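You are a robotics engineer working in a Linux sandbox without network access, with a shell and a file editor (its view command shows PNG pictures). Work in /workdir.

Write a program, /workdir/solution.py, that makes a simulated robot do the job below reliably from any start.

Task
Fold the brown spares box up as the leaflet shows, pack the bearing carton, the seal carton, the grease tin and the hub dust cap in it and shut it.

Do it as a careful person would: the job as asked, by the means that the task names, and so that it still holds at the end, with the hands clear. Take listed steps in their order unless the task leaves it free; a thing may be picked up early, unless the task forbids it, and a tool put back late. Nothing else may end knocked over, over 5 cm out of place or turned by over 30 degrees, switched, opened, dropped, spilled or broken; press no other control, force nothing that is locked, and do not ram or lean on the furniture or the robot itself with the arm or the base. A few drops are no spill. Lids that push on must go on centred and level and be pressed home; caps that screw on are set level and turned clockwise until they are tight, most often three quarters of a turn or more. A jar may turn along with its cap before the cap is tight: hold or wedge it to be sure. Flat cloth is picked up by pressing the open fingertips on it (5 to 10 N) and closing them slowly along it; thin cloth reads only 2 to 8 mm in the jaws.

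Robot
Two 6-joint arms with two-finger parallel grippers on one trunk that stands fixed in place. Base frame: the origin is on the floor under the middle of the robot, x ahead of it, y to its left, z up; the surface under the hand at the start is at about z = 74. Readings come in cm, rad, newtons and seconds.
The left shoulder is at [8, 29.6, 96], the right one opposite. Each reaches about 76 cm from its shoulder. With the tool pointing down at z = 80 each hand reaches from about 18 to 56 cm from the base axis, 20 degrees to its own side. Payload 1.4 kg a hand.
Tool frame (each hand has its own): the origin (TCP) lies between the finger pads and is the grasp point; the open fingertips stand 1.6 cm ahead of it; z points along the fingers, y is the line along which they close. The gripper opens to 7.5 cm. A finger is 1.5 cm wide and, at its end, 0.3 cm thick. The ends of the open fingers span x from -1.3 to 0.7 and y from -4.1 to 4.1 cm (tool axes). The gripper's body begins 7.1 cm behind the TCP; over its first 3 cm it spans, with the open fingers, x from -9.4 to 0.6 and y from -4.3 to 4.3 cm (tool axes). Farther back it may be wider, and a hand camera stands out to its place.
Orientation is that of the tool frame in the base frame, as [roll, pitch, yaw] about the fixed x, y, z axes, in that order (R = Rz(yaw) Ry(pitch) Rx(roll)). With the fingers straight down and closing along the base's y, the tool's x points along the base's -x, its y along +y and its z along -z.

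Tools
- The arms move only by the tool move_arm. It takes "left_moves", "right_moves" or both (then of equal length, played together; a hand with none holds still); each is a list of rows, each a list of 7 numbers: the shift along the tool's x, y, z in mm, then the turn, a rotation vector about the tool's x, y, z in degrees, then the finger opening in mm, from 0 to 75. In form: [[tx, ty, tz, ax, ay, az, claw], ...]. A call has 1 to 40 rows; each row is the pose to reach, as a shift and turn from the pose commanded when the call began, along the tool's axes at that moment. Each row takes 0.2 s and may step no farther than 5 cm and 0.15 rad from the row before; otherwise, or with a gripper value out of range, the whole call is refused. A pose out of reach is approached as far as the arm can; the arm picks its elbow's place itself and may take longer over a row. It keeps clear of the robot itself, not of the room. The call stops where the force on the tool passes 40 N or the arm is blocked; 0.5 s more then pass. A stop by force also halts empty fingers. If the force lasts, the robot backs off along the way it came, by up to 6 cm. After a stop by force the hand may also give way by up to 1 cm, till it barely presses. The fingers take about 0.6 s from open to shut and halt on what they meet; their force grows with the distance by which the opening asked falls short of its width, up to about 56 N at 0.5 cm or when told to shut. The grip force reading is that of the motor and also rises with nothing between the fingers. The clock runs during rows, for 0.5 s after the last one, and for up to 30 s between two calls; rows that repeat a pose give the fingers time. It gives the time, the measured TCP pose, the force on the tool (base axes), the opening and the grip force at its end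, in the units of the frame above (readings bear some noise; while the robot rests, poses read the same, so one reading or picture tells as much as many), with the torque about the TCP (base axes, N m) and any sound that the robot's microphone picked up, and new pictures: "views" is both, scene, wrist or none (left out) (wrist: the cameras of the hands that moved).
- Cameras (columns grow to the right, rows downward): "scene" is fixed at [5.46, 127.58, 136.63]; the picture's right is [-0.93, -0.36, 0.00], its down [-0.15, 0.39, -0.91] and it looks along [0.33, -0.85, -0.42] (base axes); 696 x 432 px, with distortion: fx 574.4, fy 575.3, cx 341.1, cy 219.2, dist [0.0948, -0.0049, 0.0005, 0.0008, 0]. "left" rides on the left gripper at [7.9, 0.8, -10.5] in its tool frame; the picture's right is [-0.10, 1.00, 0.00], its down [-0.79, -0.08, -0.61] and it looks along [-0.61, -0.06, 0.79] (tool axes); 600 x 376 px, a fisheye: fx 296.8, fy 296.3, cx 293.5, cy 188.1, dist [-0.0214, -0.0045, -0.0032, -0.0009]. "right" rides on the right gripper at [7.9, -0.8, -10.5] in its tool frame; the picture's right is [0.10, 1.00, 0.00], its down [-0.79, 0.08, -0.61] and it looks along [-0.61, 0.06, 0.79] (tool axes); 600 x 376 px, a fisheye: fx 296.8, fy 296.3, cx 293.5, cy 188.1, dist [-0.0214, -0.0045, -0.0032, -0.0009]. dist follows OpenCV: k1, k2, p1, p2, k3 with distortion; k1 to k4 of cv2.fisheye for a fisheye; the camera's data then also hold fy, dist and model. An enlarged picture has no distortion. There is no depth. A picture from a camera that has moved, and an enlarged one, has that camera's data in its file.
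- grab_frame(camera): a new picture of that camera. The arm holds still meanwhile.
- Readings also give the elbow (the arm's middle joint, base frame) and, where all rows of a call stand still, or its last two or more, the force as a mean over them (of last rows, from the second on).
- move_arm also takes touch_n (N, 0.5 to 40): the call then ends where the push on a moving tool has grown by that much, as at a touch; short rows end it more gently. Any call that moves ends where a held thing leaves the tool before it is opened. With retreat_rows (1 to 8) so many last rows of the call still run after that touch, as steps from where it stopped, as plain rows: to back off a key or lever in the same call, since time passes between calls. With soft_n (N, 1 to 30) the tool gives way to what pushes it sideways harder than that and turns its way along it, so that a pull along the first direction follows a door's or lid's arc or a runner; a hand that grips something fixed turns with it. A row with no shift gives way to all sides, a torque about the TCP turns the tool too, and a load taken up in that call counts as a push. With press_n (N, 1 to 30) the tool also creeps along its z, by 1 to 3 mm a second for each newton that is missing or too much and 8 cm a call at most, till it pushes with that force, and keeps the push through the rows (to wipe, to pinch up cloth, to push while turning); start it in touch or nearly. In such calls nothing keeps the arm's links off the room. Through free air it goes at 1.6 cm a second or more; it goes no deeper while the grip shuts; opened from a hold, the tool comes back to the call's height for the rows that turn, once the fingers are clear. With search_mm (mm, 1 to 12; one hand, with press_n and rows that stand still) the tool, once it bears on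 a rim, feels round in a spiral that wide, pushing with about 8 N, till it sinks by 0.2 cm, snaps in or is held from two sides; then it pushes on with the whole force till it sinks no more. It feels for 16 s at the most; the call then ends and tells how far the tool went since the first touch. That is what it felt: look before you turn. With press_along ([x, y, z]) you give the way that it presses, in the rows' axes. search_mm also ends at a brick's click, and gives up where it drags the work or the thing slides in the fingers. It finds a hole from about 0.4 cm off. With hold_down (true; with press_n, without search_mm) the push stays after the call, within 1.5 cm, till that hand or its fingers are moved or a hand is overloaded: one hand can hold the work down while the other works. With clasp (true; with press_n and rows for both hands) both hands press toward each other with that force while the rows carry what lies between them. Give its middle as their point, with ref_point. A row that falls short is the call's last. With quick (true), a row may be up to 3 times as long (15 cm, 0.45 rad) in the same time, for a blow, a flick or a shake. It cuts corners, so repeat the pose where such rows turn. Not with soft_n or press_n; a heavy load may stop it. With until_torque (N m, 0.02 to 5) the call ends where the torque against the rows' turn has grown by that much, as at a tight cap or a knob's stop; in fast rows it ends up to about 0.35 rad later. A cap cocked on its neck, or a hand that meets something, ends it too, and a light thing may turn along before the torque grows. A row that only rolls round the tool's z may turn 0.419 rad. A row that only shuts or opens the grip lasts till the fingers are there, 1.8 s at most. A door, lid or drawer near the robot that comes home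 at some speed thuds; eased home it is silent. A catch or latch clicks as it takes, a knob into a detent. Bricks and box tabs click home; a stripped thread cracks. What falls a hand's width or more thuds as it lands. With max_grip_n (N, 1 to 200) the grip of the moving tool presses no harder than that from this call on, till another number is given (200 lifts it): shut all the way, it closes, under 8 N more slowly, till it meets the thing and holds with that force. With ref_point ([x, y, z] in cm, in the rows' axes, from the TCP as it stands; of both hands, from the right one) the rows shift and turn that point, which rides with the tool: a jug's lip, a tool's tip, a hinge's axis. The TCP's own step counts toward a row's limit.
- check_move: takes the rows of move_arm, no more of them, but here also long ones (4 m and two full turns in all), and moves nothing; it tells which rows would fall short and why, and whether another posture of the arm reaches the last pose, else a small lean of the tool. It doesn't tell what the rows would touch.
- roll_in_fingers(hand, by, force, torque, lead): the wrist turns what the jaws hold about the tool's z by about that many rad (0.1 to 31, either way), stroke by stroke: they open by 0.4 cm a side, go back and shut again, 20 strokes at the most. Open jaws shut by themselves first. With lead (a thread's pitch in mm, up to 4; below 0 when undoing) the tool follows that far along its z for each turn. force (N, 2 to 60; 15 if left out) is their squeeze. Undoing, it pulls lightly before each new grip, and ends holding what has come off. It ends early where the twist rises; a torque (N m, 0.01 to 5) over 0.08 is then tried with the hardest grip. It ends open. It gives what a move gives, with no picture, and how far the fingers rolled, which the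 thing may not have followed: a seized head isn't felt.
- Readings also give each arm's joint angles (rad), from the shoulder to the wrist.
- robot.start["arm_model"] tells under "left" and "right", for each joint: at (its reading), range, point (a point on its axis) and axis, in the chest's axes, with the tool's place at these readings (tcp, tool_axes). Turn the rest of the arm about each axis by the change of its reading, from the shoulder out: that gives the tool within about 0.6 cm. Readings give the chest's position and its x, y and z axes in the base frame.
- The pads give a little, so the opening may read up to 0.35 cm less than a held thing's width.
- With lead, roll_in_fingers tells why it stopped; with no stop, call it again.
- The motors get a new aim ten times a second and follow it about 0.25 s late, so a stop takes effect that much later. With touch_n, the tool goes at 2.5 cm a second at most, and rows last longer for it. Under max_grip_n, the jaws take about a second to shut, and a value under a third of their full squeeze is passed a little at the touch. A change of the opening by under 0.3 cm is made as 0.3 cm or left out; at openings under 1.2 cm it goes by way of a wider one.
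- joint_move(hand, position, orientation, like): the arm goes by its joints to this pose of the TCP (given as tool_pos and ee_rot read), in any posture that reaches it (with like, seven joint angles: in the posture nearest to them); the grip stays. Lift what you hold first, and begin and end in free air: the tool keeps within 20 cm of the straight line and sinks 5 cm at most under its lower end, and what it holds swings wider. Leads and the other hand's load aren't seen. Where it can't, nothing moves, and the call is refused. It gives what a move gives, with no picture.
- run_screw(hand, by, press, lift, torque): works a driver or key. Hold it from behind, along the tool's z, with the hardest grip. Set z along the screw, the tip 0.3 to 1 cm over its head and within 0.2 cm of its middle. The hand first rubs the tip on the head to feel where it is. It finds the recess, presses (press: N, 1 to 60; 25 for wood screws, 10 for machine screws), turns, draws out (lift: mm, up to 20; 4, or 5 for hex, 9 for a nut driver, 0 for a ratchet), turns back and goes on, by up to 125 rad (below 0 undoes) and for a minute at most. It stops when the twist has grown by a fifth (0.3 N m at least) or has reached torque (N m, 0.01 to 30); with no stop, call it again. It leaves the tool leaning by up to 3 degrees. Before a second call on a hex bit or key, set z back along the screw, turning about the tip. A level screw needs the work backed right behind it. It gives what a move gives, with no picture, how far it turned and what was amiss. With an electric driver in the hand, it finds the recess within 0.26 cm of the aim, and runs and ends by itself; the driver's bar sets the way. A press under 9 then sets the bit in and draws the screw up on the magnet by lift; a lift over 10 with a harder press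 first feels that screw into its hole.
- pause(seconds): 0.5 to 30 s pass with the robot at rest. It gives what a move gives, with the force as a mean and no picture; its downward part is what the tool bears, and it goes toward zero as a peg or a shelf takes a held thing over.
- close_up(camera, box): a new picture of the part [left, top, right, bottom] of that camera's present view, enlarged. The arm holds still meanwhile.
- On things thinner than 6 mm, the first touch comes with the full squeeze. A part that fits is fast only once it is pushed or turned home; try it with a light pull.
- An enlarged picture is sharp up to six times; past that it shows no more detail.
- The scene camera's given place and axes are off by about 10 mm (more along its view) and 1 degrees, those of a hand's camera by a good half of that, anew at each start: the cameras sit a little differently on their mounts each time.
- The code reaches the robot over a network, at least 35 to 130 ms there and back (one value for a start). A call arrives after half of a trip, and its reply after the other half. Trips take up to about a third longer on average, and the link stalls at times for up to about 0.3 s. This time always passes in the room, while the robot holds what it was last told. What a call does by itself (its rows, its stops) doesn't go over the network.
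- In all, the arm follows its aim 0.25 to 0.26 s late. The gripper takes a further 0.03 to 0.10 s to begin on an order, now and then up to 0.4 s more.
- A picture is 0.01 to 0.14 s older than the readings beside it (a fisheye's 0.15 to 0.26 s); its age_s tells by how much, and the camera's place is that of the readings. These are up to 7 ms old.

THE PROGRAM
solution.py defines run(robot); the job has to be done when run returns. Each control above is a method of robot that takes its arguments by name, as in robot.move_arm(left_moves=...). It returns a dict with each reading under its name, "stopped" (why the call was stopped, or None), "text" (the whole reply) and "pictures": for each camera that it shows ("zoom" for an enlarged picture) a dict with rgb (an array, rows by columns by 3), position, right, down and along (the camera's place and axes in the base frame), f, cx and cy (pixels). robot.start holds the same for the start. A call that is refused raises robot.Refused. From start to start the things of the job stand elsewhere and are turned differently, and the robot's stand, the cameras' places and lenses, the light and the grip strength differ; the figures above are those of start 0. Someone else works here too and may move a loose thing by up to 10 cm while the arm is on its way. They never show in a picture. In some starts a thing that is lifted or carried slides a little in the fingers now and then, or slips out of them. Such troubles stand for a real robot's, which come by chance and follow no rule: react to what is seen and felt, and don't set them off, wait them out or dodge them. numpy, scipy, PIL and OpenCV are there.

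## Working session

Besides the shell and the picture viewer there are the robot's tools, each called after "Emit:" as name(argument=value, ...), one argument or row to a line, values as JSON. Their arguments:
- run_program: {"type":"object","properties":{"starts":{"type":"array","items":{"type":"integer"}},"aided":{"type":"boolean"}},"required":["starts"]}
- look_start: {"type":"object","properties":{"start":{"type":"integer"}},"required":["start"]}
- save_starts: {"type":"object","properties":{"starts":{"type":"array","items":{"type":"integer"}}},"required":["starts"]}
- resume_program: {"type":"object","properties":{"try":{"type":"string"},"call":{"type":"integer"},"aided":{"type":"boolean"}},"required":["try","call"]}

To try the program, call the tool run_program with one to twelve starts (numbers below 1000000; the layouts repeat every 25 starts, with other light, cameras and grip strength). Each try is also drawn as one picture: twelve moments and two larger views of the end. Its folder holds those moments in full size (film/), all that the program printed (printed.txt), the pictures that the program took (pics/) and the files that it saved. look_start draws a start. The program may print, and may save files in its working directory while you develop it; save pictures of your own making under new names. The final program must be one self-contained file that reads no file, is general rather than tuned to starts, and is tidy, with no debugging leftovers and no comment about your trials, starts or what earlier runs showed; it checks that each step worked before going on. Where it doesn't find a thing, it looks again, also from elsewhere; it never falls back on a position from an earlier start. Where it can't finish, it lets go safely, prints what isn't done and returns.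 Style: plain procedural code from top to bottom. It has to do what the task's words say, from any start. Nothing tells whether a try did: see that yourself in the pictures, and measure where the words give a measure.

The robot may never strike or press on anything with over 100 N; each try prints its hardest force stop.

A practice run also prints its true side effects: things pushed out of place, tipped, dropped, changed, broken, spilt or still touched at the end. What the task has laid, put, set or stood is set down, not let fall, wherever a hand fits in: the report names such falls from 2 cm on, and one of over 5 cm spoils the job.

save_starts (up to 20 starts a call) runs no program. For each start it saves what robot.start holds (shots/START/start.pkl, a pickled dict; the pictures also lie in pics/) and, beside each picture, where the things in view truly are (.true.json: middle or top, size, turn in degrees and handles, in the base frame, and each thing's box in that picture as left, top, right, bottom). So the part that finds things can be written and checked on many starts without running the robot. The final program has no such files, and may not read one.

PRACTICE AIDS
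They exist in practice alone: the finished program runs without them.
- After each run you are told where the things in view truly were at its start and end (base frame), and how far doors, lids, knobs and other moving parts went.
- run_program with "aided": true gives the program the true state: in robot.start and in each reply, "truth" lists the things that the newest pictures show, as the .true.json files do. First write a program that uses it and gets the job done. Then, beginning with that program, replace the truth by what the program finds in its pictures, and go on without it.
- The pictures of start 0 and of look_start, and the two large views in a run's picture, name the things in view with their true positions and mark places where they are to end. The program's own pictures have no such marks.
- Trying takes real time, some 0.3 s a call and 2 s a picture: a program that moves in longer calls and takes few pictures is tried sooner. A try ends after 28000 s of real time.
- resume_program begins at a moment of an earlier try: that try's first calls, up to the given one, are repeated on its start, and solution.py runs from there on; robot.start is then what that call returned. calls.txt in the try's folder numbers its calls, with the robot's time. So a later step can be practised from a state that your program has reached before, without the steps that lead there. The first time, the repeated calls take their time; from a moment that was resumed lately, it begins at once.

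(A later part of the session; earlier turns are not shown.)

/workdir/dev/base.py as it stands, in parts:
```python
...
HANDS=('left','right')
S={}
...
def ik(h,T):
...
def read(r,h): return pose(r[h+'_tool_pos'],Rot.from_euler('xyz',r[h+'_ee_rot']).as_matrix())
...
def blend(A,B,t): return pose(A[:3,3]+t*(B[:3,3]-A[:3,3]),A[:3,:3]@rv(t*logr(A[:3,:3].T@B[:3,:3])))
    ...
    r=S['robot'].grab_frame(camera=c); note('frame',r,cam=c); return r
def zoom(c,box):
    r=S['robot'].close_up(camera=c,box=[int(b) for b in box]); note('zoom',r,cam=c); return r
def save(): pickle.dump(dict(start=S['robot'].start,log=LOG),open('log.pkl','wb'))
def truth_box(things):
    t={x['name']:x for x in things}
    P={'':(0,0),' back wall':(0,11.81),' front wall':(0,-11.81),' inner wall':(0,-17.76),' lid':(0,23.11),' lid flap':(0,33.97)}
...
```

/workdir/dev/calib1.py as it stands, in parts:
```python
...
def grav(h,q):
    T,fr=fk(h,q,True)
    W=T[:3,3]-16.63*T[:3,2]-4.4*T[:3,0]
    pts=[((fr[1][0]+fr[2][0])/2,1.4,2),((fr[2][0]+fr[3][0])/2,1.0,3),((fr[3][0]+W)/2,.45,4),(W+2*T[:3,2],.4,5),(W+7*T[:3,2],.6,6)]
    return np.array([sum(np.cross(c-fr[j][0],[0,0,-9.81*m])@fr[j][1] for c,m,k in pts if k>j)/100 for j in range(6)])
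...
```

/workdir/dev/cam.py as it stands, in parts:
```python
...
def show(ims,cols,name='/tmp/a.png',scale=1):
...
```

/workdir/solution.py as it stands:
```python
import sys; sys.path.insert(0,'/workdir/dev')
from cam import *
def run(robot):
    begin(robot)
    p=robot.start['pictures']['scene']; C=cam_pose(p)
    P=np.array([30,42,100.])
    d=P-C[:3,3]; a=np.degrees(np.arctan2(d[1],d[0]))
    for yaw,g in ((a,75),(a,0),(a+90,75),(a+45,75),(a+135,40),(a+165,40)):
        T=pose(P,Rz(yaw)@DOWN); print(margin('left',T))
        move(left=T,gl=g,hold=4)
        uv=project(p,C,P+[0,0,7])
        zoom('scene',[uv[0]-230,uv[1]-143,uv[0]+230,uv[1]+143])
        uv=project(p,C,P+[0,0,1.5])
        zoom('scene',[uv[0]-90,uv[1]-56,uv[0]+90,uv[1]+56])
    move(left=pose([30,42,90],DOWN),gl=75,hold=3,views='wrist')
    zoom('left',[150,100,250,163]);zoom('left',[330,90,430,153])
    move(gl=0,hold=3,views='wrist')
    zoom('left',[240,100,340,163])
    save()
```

Emit:
run_program(
  starts=[5],
)

```text
start 5: the program crashed; ended at 3 s after 2 calls; force stops 0; side effects: none; picture: runs/007_start5/film.png
truly, at the start (base frame, cm): brown spares box middle [47.7, -0.9, 74.1], turned -167.0 degrees; bearing carton middle [29.1, 4.2, 75.0], turned 89.0 degrees; brown spares box inside top [47.7, -1.0, 74.3], turned -167.0 degrees; seal carton middle [60.6, 22.5, 74.9], turned 152.0 degrees; grease tin middle [49.1, -44.3, 75.1], turned -166.0 degrees; hub dust cap middle [30.9, -34.9, 75.1], turned 75.0 degrees; brown spares box right lid wing middle [43.0, -26.1, 74.1], turned to 0.0 degrees (shut 90.0, open 0.0); brown spares box right back ear middle [39.3, -14.9, 74.1], turned to 0.0 degrees (shut 90.0, open 0.0); brown spares box lid middle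 [52.9, -23.4, 74.1], turned to 0.0 degrees (shut 90.0, open 0.0); brown spares box back wall middle [50.4, -12.4, 74.1], turned to -0.0 degrees (shut 90.0, open 0.0); brown spares box lid flap middle [55.3, -34.0, 74.1], turned to -0.0 degrees (shut 90.0, open 0.0); brown spares box right side middle [36.7, -3.4, 74.1], turned to -0.0 degrees (shut 90.0, open 0.0); brown spares box left lid wing middle [63.0, -21.5, 74.1], turned to 0.0 degrees (shut 90.0, open 0.0); brown spares box inner wall middle [43.7, 16.4, 74.1], turned to -0.0 degrees (shut 90.0, open 0.0); brown spares box left back ear middle [61.4, -9.8, 74.1], turned to 0.0 degrees (shut 90.0, open 0.0); brown spares box wall top middle [44.4, 13.6, 74.1], turned to -0.0 degrees (shut 90.0, open 0.0)
truly, at the end (base frame, cm): brown spares box middle [47.7, -0.9, 74.1], turned -167.0 degrees; bearing carton middle [29.1, 4.2, 75.0], turned 89.0 degrees; brown spares box inside top [47.7, -1.0, 74.3], turned -167.0 degrees; seal carton middle [60.6, 22.5, 74.9], turned 152.0 degrees; grease tin middle [49.1, -44.3, 75.1], turned -166.0 degrees; hub dust cap middle [30.9, -34.9, 75.1], turned 75.0 degrees; brown spares box right lid wing middle [43.0, -26.1, 74.1], turned to 0.0 degrees (shut 90.0, open 0.0); brown spares box right back ear middle [39.3, -14.9, 74.1], turned to 0.0 degrees (shut 90.0, open 0.0); brown spares box lid middle [52.9, -23.4, 74.1], turned to 0.0 degrees (shut 90.0, open 0.0); brown spares box back wall middle [50.4, -12.4, 74.1], turned to -0.0 degrees (shut 90.0, open 0.0); brown spares box lid flap middle [55.3, -34.0, 74.1], turned to -0.0 degrees (shut 90.0, open 0.0); brown spares box right side middle [36.7, -3.4, 74.1], turned to -0.0 degrees (shut 90.0, open 0.0);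 brown spares box left lid wing middle [63.0, -21.5, 74.1], turned to 0.0 degrees (shut 90.0, open 0.0); brown spares box inner wall middle [43.7, 16.4, 74.1], turned to -0.0 degrees (shut 90.0, open 0.0); brown spares box left back ear middle [61.4, -9.8, 74.1], turned to 0.0 degrees (shut 90.0, open 0.0); brown spares box wall top middle [44.4, 13.6, 74.1], turned to -0.0 degrees (shut 90.0, open 0.0)
truly, parts that move: brown spares box right lid wing turns from 90 (shut) to 0 (open) degrees: 0 at the start, 0 to 0 on the way, 0 at the end; brown spares box right back ear turns from 90 (shut) to 0 (open) degrees: 0 at the start, 0 to 0 on the way, 0 at the end; brown spares box lid turns from 90 (shut) to 0 (open) degrees: 0 at the start, 0 to 0 on the way, 0 at the end; brown spares box back wall turns from 90 (shut) to 0 (open) degrees: -0 at the start, -0 to -0 on the way, -0 at the end; brown spares box lid flap turns from 90 (shut) to 0 (open) degrees: -0 at the start, -0 to -0 on the way, -0 at the end; brown spares box right side turns from 90 (shut) to 0 (open) degrees: -0 at the start, -0 to -0 on the way, -0 at the end; brown spares box left lid wing turns from 90 (shut) to 0 (open) degrees: 0 at the start, 0 to 0 on the way, 0 at the end; brown spares box inner wall turns from 90 (shut) to 0 (open) degrees: -0 at the start, -0 to -0 on the way, -0 at the end
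0.1406334134006315
Traceback (most recent call last):
  File "solution.py", line 12, in run
    zoom('scene',[uv[0]-230,uv[1]-143,uv[0]+230,uv[1]+143])
    ~~~~^^^^^^^^^^^^^^^^^^^^^^^^^^^^^^^^^^^^^^^^^^^^^^^^^^^
  File "/workdir/dev/base.py", line 98, in zoom
    r=S['robot'].close_up(camera=c,box=[int(b) for b in box]); note('zoom',r,cam=c); return r
Refused: -51 is not a number from 0 to 432
```

```bash
cd /workdir/dev; python3 -c "
from cam import *
import glob
L=pickle.load(open(sorted(glob.glob('../runs/*'))[-1]+'/log.pkl','rb'))
Z=[e['r']['pictures']['zoom'] for e in L['log'] if e['kind']=='zoom']
print([z['f'] for z in Z])
g=lambda i:(255*(Z[i]['rgb']/255.)**0.55).astype(np.uint8)
show([g(i) for i in (0,1,3,4,5,7,8,9,11,12,13,14)],3)
"
```

```text
Traceback (most recent call last):
  File "<string>", line 4, in <module>
    L=pickle.load(open(sorted(glob.glob('../runs/*'))[-1]+'/log.pkl','rb'))
                  ~~~~^^^^^^^^^^^^^^^^^^^^^^^^^^^^^^^^^^^^^^^^^^^^^^^^^^^^
FileNotFoundError: [Errno 2] No such file or directory: '../runs/007_start5/log.pkl'
```

View /tmp/a.png

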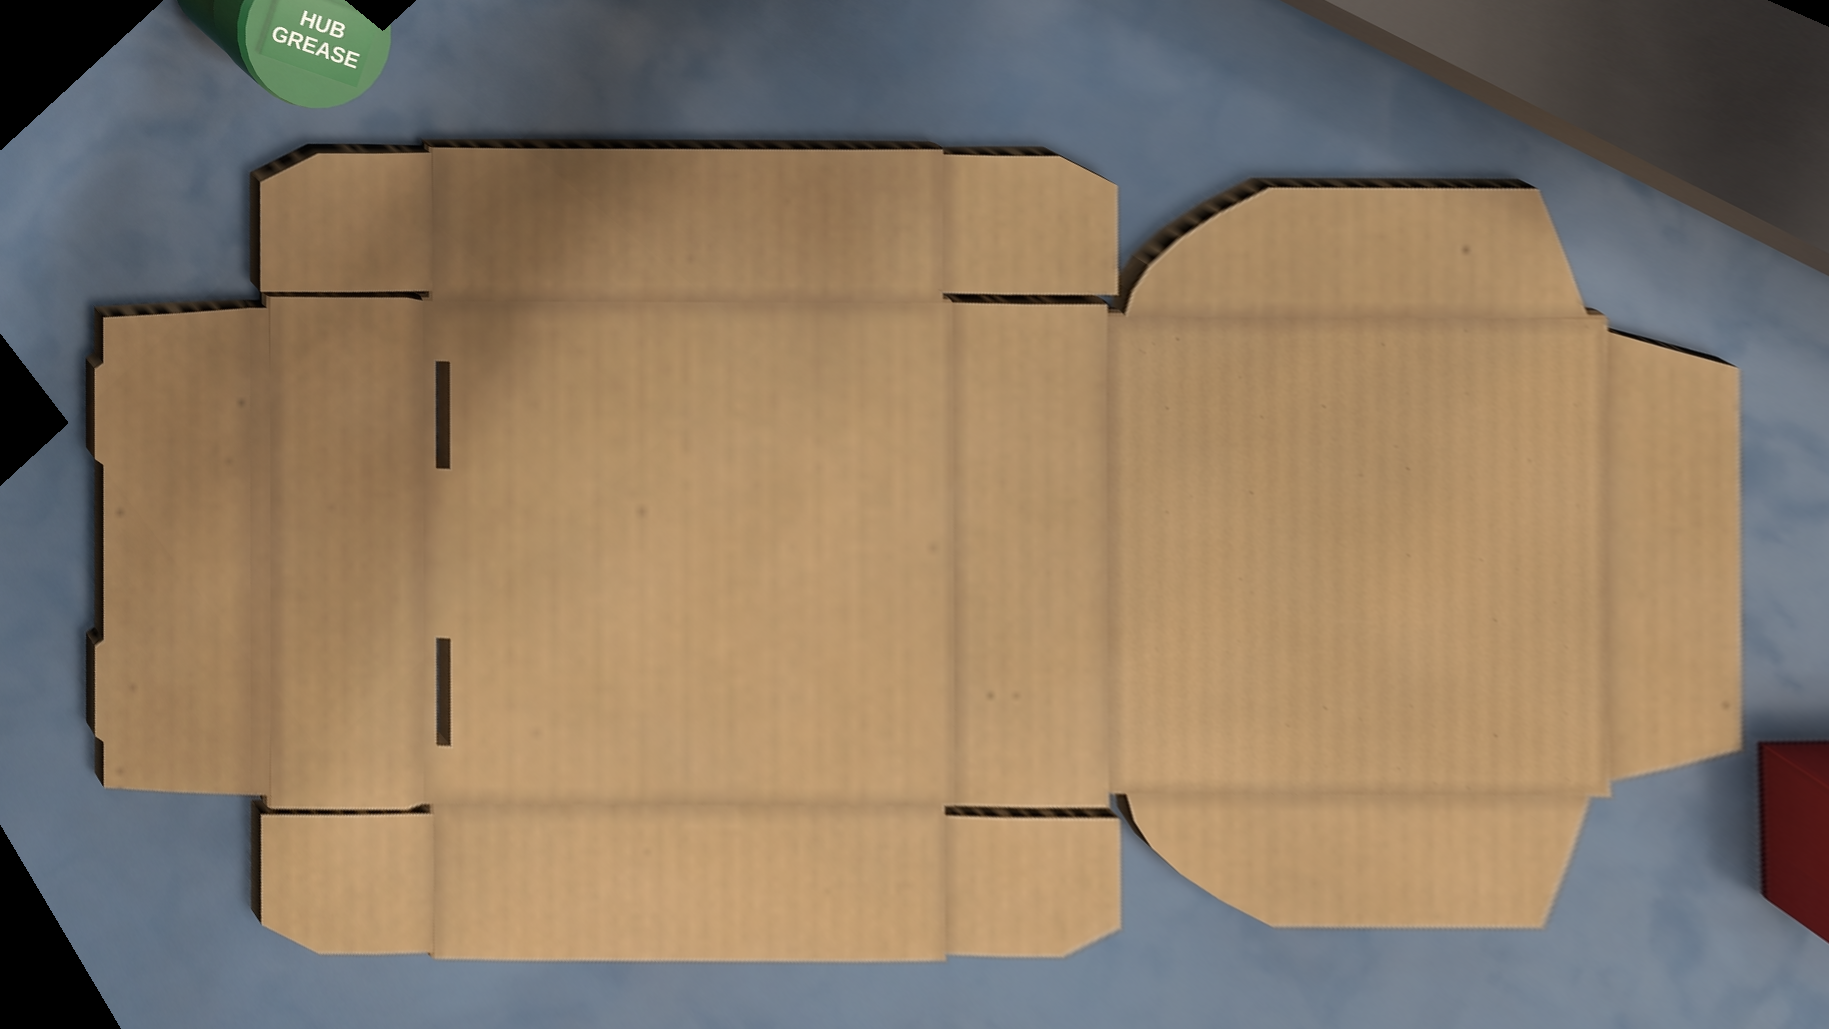

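```bash
cd /workdir && rm /tmp/a.png; python3 - <<'E'
s=open('dev/base.py').read()
s=s.replace("""def zoom(c,box):
""","""def zoom(c,box):
    H,W=S['robot'].start['pictures'][c]['rgb'].shape[:2]
    dx=max(0,-box[0])-max(0,box[2]-W); dy=max(0,-box[1])-max(0,box[3]-H)
    box=[box[0]+dx,box[1]+dy,box[2]+dx,box[3]+dy]
""")
open('dev/base.py','w').write(s)
E
sed -i 's/P=np.array(\[30,42,100.\])/P=np.array([30,42,93.])/' solution.py
```

```text
(no output)
```

Emit:
run_program(
  starts=[5],
  aided=true,
)

```text
start 5: the program ran to its end; ended at 27 s after 23 calls; force stops 0; side effects: none; picture: runs/008_start5/film.png
truly, at the start (base frame, cm): brown spares box middle [47.7, -0.9, 74.1], turned -167.0 degrees; bearing carton middle [29.1, 4.2, 75.0], turned 89.0 degrees; brown spares box inside top [47.7, -1.0, 74.3], turned -167.0 degrees; seal carton middle [60.6, 22.5, 74.9], turned 152.0 degrees; grease tin middle [49.1, -44.3, 75.1], turned -166.0 degrees; hub dust cap middle [30.9, -34.9, 75.1], turned 75.0 degrees; brown spares box right lid wing middle [43.0, -26.1, 74.1], turned to 0.0 degrees (shut 90.0, open 0.0); brown spares box right back ear middle [39.3, -14.9, 74.1], turned to 0.0 degrees (shut 90.0, open 0.0); brown spares box lid middle [52.9, -23.4, 74.1], turned to 0.0 degrees (shut 90.0, open 0.0); brown spares box back wall middle [50.4, -12.4, 74.1], turned to -0.0 degrees (shut 90.0, open 0.0); brown spares box lid flap middle [55.3, -34.0, 74.1], turned to -0.0 degrees (shut 90.0, open 0.0); brown spares box right side middle [36.7, -3.4, 74.1], turned to -0.0 degrees (shut 90.0, open 0.0); brown spares box left lid wing middle [63.0, -21.5, 74.1], turned to 0.0 degrees (shut 90.0, open 0.0); brown spares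 box inner wall middle [43.7, 16.4, 74.1], turned to -0.0 degrees (shut 90.0, open 0.0); brown spares box left back ear middle [61.4, -9.8, 74.1], turned to 0.0 degrees (shut 90.0, open 0.0); brown spares box wall top middle [44.4, 13.6, 74.1], turned to -0.0 degrees (shut 90.0, open 0.0)
truly, at the end (base frame, cm): brown spares box middle [47.7, -0.9, 74.1], turned -167.0 degrees; bearing carton middle [29.1, 4.2, 75.0], turned 89.0 degrees; brown spares box inside top [47.7, -1.0, 74.3], turned -167.0 degrees; seal carton middle [60.6, 22.5, 74.9], turned 152.0 degrees; grease tin middle [49.1, -44.3, 75.1], turned -166.0 degrees; hub dust cap middle [30.9, -34.9, 75.1], turned 75.0 degrees; brown spares box right lid wing middle [43.0, -26.1, 74.1], turned to 0.0 degrees (shut 90.0, open 0.0); brown spares box right back ear middle [39.3, -14.9, 74.1], turned to 0.0 degrees (shut 90.0, open 0.0); brown spares box lid middle [52.9, -23.4, 74.1], turned to 0.0 degrees (shut 90.0, open 0.0); brown spares box back wall middle [50.4, -12.4, 74.1], turned to -0.0 degrees (shut 90.0, open 0.0); brown spares box lid flap middle [55.3, -34.0, 74.1], turned to -0.0 degrees (shut 90.0, open 0.0); brown spares box right side middle [36.7, -3.4, 74.1], turned to -0.0 degrees (shut 90.0, open 0.0); brown spares box inner wall middle [43.7, 16.4, 74.1], turned to -0.0 degrees (shut 90.0, open 0.0); brown spares box wall top middle [44.4, 13.6, 74.1], turned to -0.0 degrees (shut 90.0, open 0.0); brown spares box left lid wing middle [63.0, -21.5, 74.1], turned to 0.0 degrees (shut 90.0, open 0.0); brown spares box right front ear middle [34.1, 8.0, 74.1], turned to -0.0 degrees (shut 90.0, open 0.0)
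truly, parts that move: brown spares box right lid wing turns from 90 (shut) to 0 (open) degrees: 0 at the start, 0 to 0 on the way, 0 at the end; brown spares box right back ear turns from 90 (shut) to 0 (open) degrees: 0 at the start, 0 to 0 on the way, 0 at the end; brown spares box lid turns from 90 (shut) to 0 (open) degrees: 0 at the start, 0 to 0 on the way, 0 at the end; brown spares box back wall turns from 90 (shut) to 0 (open) degrees: -0 at the start, -0 to -0 on the way, -0 at the end; brown spares box lid flap turns from 90 (shut) to 0 (open) degrees: -0 at the start, -0 to -0 on the way, -0 at the end; brown spares box right side turns from 90 (shut) to 0 (open) degrees: -0 at the start, -0 to -0 on the way, -0 at the end; brown spares box left lid wing turns from 90 (shut) to 0 (open) degrees: 0 at the start, 0 to 0 on the way, 0 at the end; brown spares box inner wall turns from 90 (shut) to 0 (open) degrees: -0 at the start, -0 to -0 on the way, -0 at the end
0.41936848793439196
0.41936848793439196
0.40427828295286217
0.4099670164642504
0.4119179010454632
0.4184891082067481
```

```bash
cd /workdir/dev; python3 -c "
from cam import *
import glob
L=pickle.load(open(sorted(glob.glob('../runs/*'))[-1]+'/log.pkl','rb'))
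Z=[e['r']['pictures']['zoom'] for e in L['log'] if e['kind']=='zoom']
print([z['f'] for z in Z])
g=lambda i:(255*(Z[i]['rgb']/255.)**0.55).astype(np.uint8)
show([g(i) for i in (0,1,3,4,5,7,8,9,11,12,13,14)],3)
"
```

```text
[881.1, 2233.4, 881.1, 2233.4, 881.1, 2233.4, 881.1, 2233.4, 881.1, 2233.4, 881.1, 2233.4, 1499.0, 1512.7, 1706.2]
```

View /tmp/a.png

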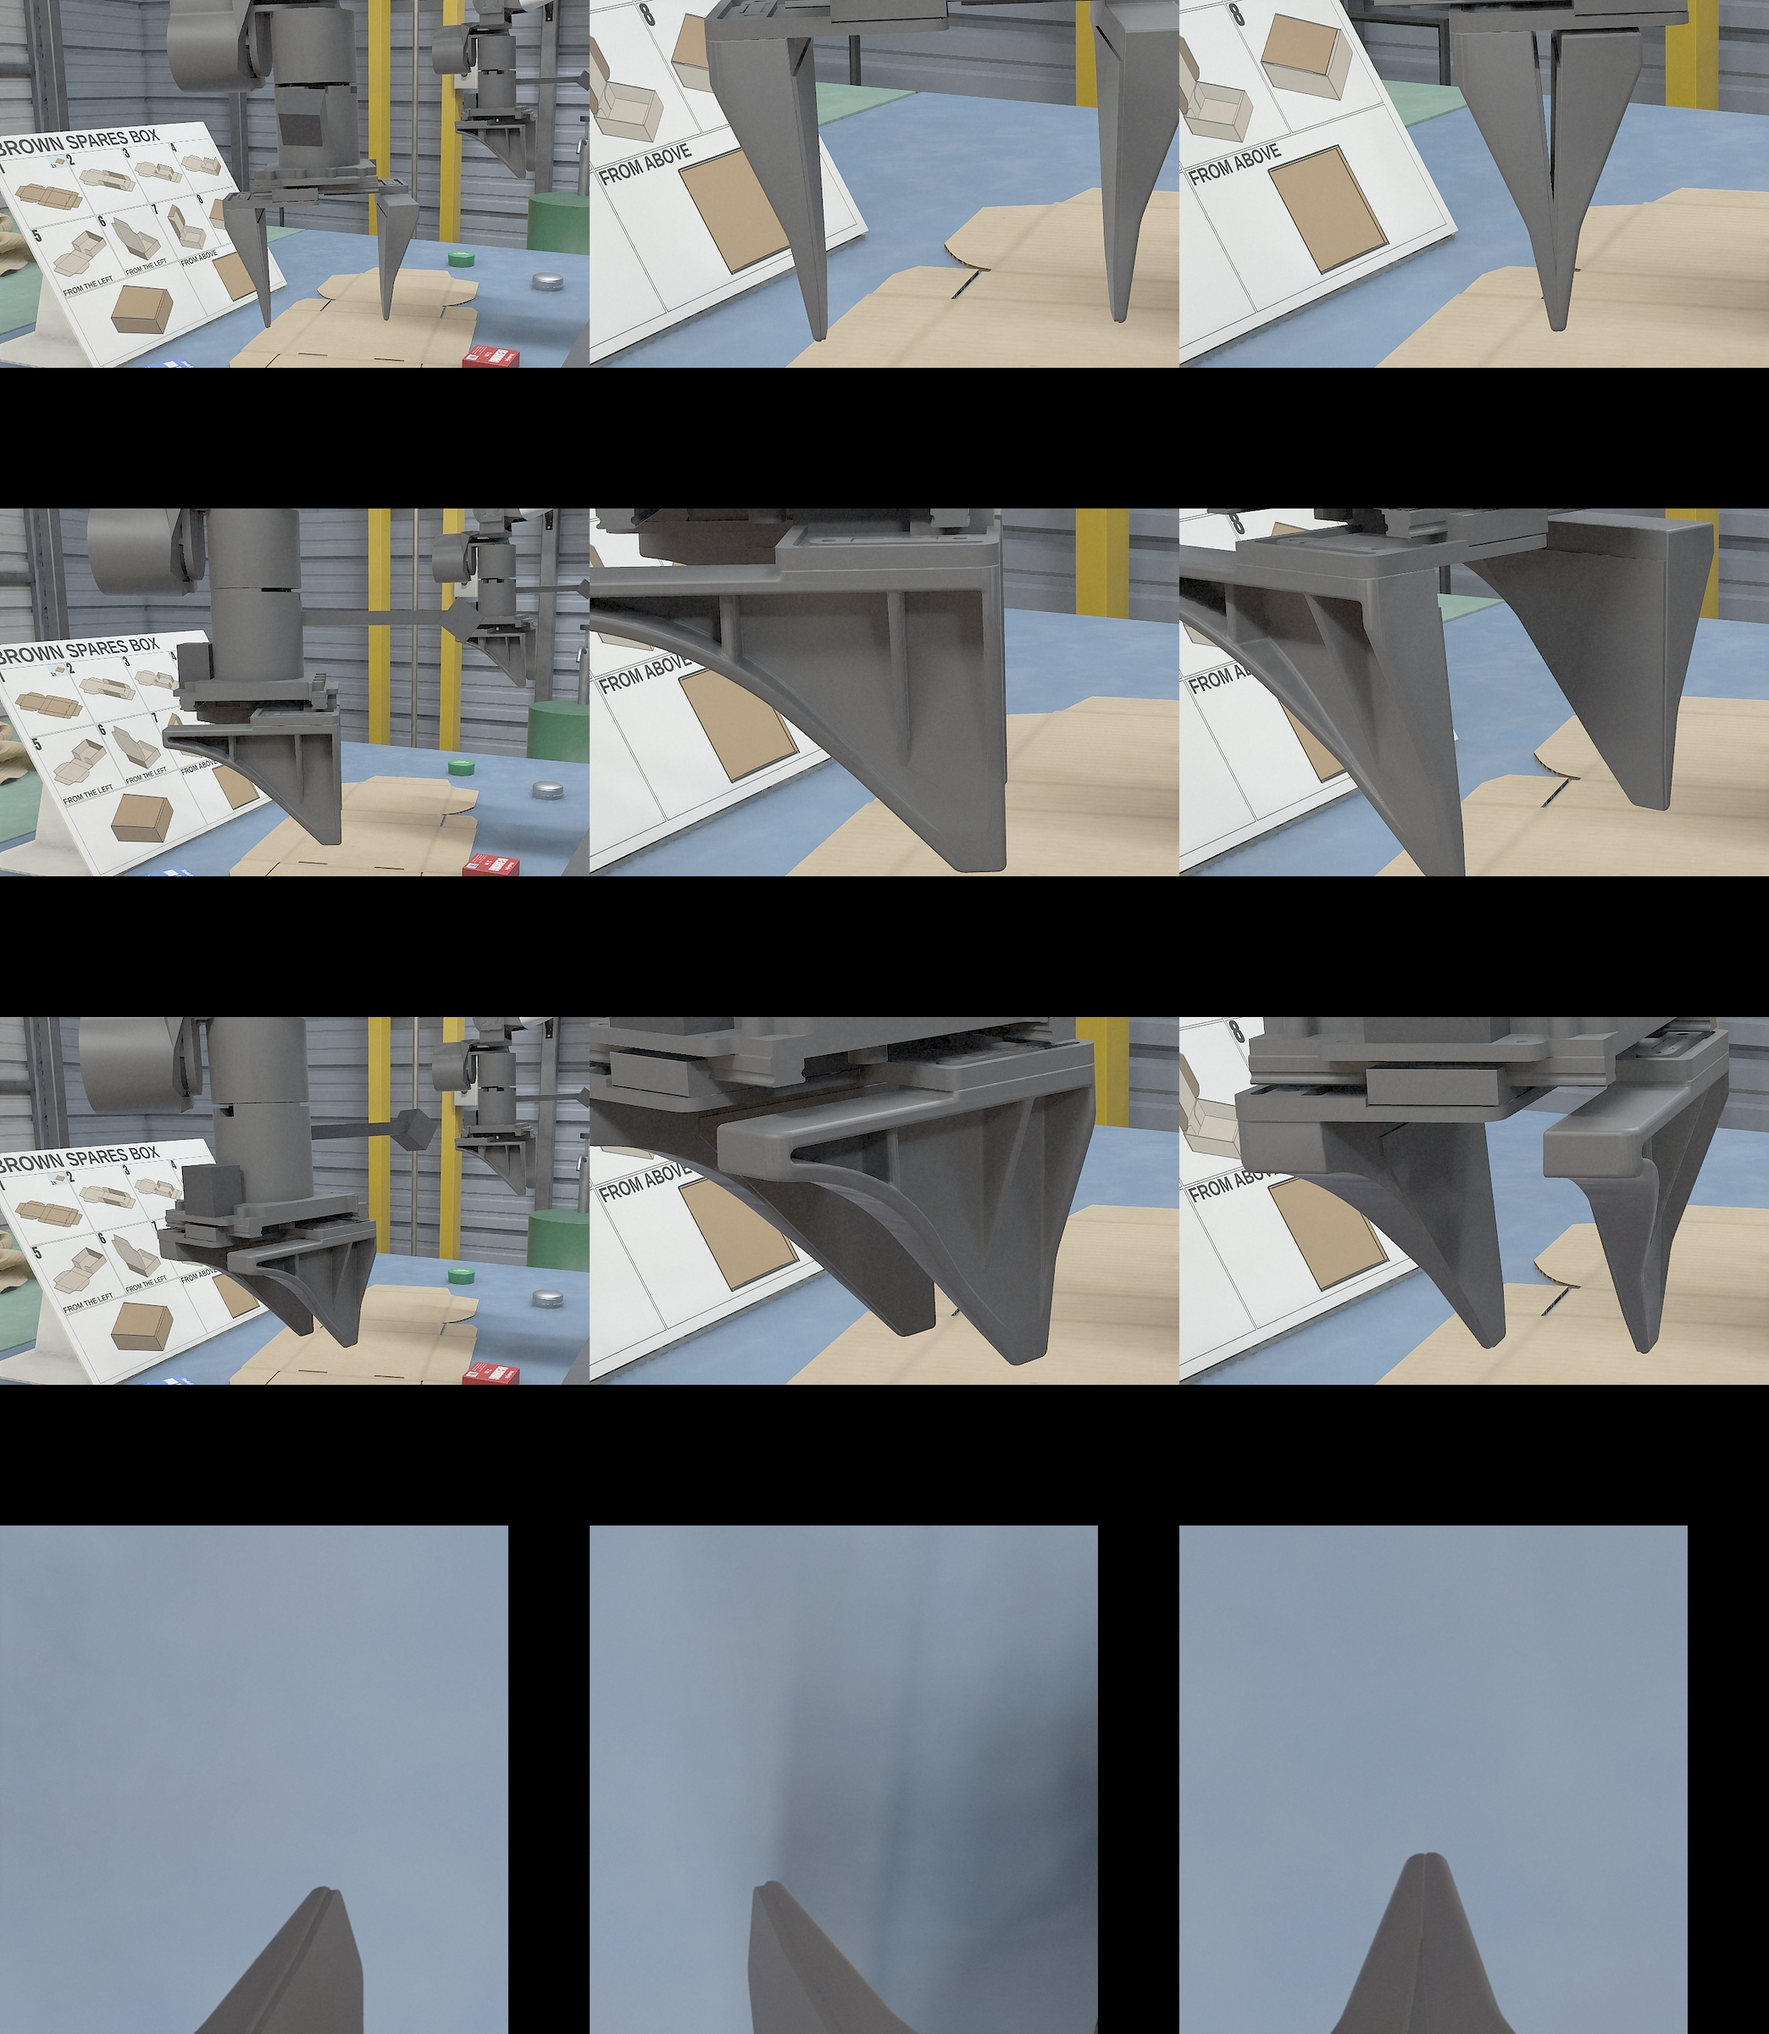

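```bash
cd /workdir/dev
python3 -c "
from cam import *
np.set_printoptions(precision=1,suppress=True,linewidth=200)
src=open('calib1.py').read(); exec(src[src.index('def grav'):src.index('for h in HANDS')])
L=pickle.load(open('../runs/005_start18/log.pkl','rb'))
for h in HANDS:
  prev=None;E=[];Sg=[];G=[]
  for e in L['log']:
    if h in e['r']['pictures']:
      qc=ik(h,e['cmd'][h]); q=ik(h,read(e['r'],h))
      if prev is not None:
        d=qc-ik(h,blend(prev,e['cmd'][h],.9))
        E.append(qc-q);Sg.append(d);G.append(grav(h,q))
    prev=e['cmd'][h]
  E=np.array(E)*1000;Sg=np.array(Sg);G=np.array(G)
  for j in range(6):
    m=np.abs(Sg[:,j])>.01
    A=np.c_[np.sign(Sg[m,j]),G[m,j],np.ones(m.sum())]
    c=np.linalg.lstsq(A,E[m,j],rcond=None)[0]
    print(h,j,c,'res',np.std(E[m,j]-A@c).round(1), np.sort((E[m,j]*np.sign(Sg[m,j])).round()))
"
```

```text
left 0 [ 4.   0.  -0.4] res 3.7 [-3. -1.  0. -0.  1.  1.  1.  1.  5.  5.  6.  6.  7.  8.  8.  8.  9. 10.]
left 1 [16.7  0.7 -5. ] res 4.0 [ 9. 10. 14. 14. 15. 17. 17. 18. 19. 19. 21. 21. 21. 21. 21. 22. 22. 23. 23.]
left 2 [12.3 -5.5 25.5] res 6.0 [-8.  7. 10. 11. 11. 11. 11. 12. 12. 13. 13. 13. 15. 15. 15. 15. 17. 20. 21. 21. 24.]
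left 3 [12.2  1.3 -3.3] res 4.9 [-4.  6.  6.  7.  8. 10. 10. 11. 11. 12. 12. 12. 13. 13. 15. 16. 17. 18. 20. 22.]
left 4 [ 10.3 -11.7  -0.8] res 2.4 [ 7.  7.  7.  8.  8.  8.  9.  9. 10. 10. 11. 11. 12. 12. 12. 13. 14. 15. 15. 15. 17.]
left 5 [ 9.1 -0.   0.8] res 2.7 [ 2.  5.  5.  6.  7.  8.  8.  8.  8.  9. 10. 10. 11. 11. 11. 11. 12. 12. 13. 13.]
right 0 [ 1.7  0.  -0.4] res 3.6 [-4. -3. -3. -3.  1.  1.  2.  2.  2.  3.  3.  4.  7.  7.  7.]
right 1 [18.2 -0.5  5.1] res 6.6 [-4.  9. 11. 12. 14. 15. 17. 18. 18. 19. 20. 20. 21. 21. 22. 22. 22. 22. 25. 28.]
right 2 [ 12.9   3.3 -18.4] res 5.3 [-2.  3.  4.  7.  9. 10. 11. 12. 14. 14. 14. 16. 16. 16. 17. 18. 19. 20. 23.]
right 3 [14.8  5.7 -4.4] res 4.6 [ 4.  6.  7.  9. 10. 11. 11. 12. 13. 13. 13. 14. 15. 16. 17. 17. 17. 18. 22. 26.]
right 4 [  9.7 -16.5   0.9] res 3.3 [ 4.  5.  5.  8.  9.  9. 10. 11. 11. 11. 12. 12. 12. 13. 13. 14. 14. 14. 16. 16. 20.]
right 5 [11.1 -0.   1.5] res 2.8 [ 3.  7.  9.  9.  9.  9. 10. 11. 12. 12. 12. 12. 13. 13. 13. 14. 15. 16. 17.]
```

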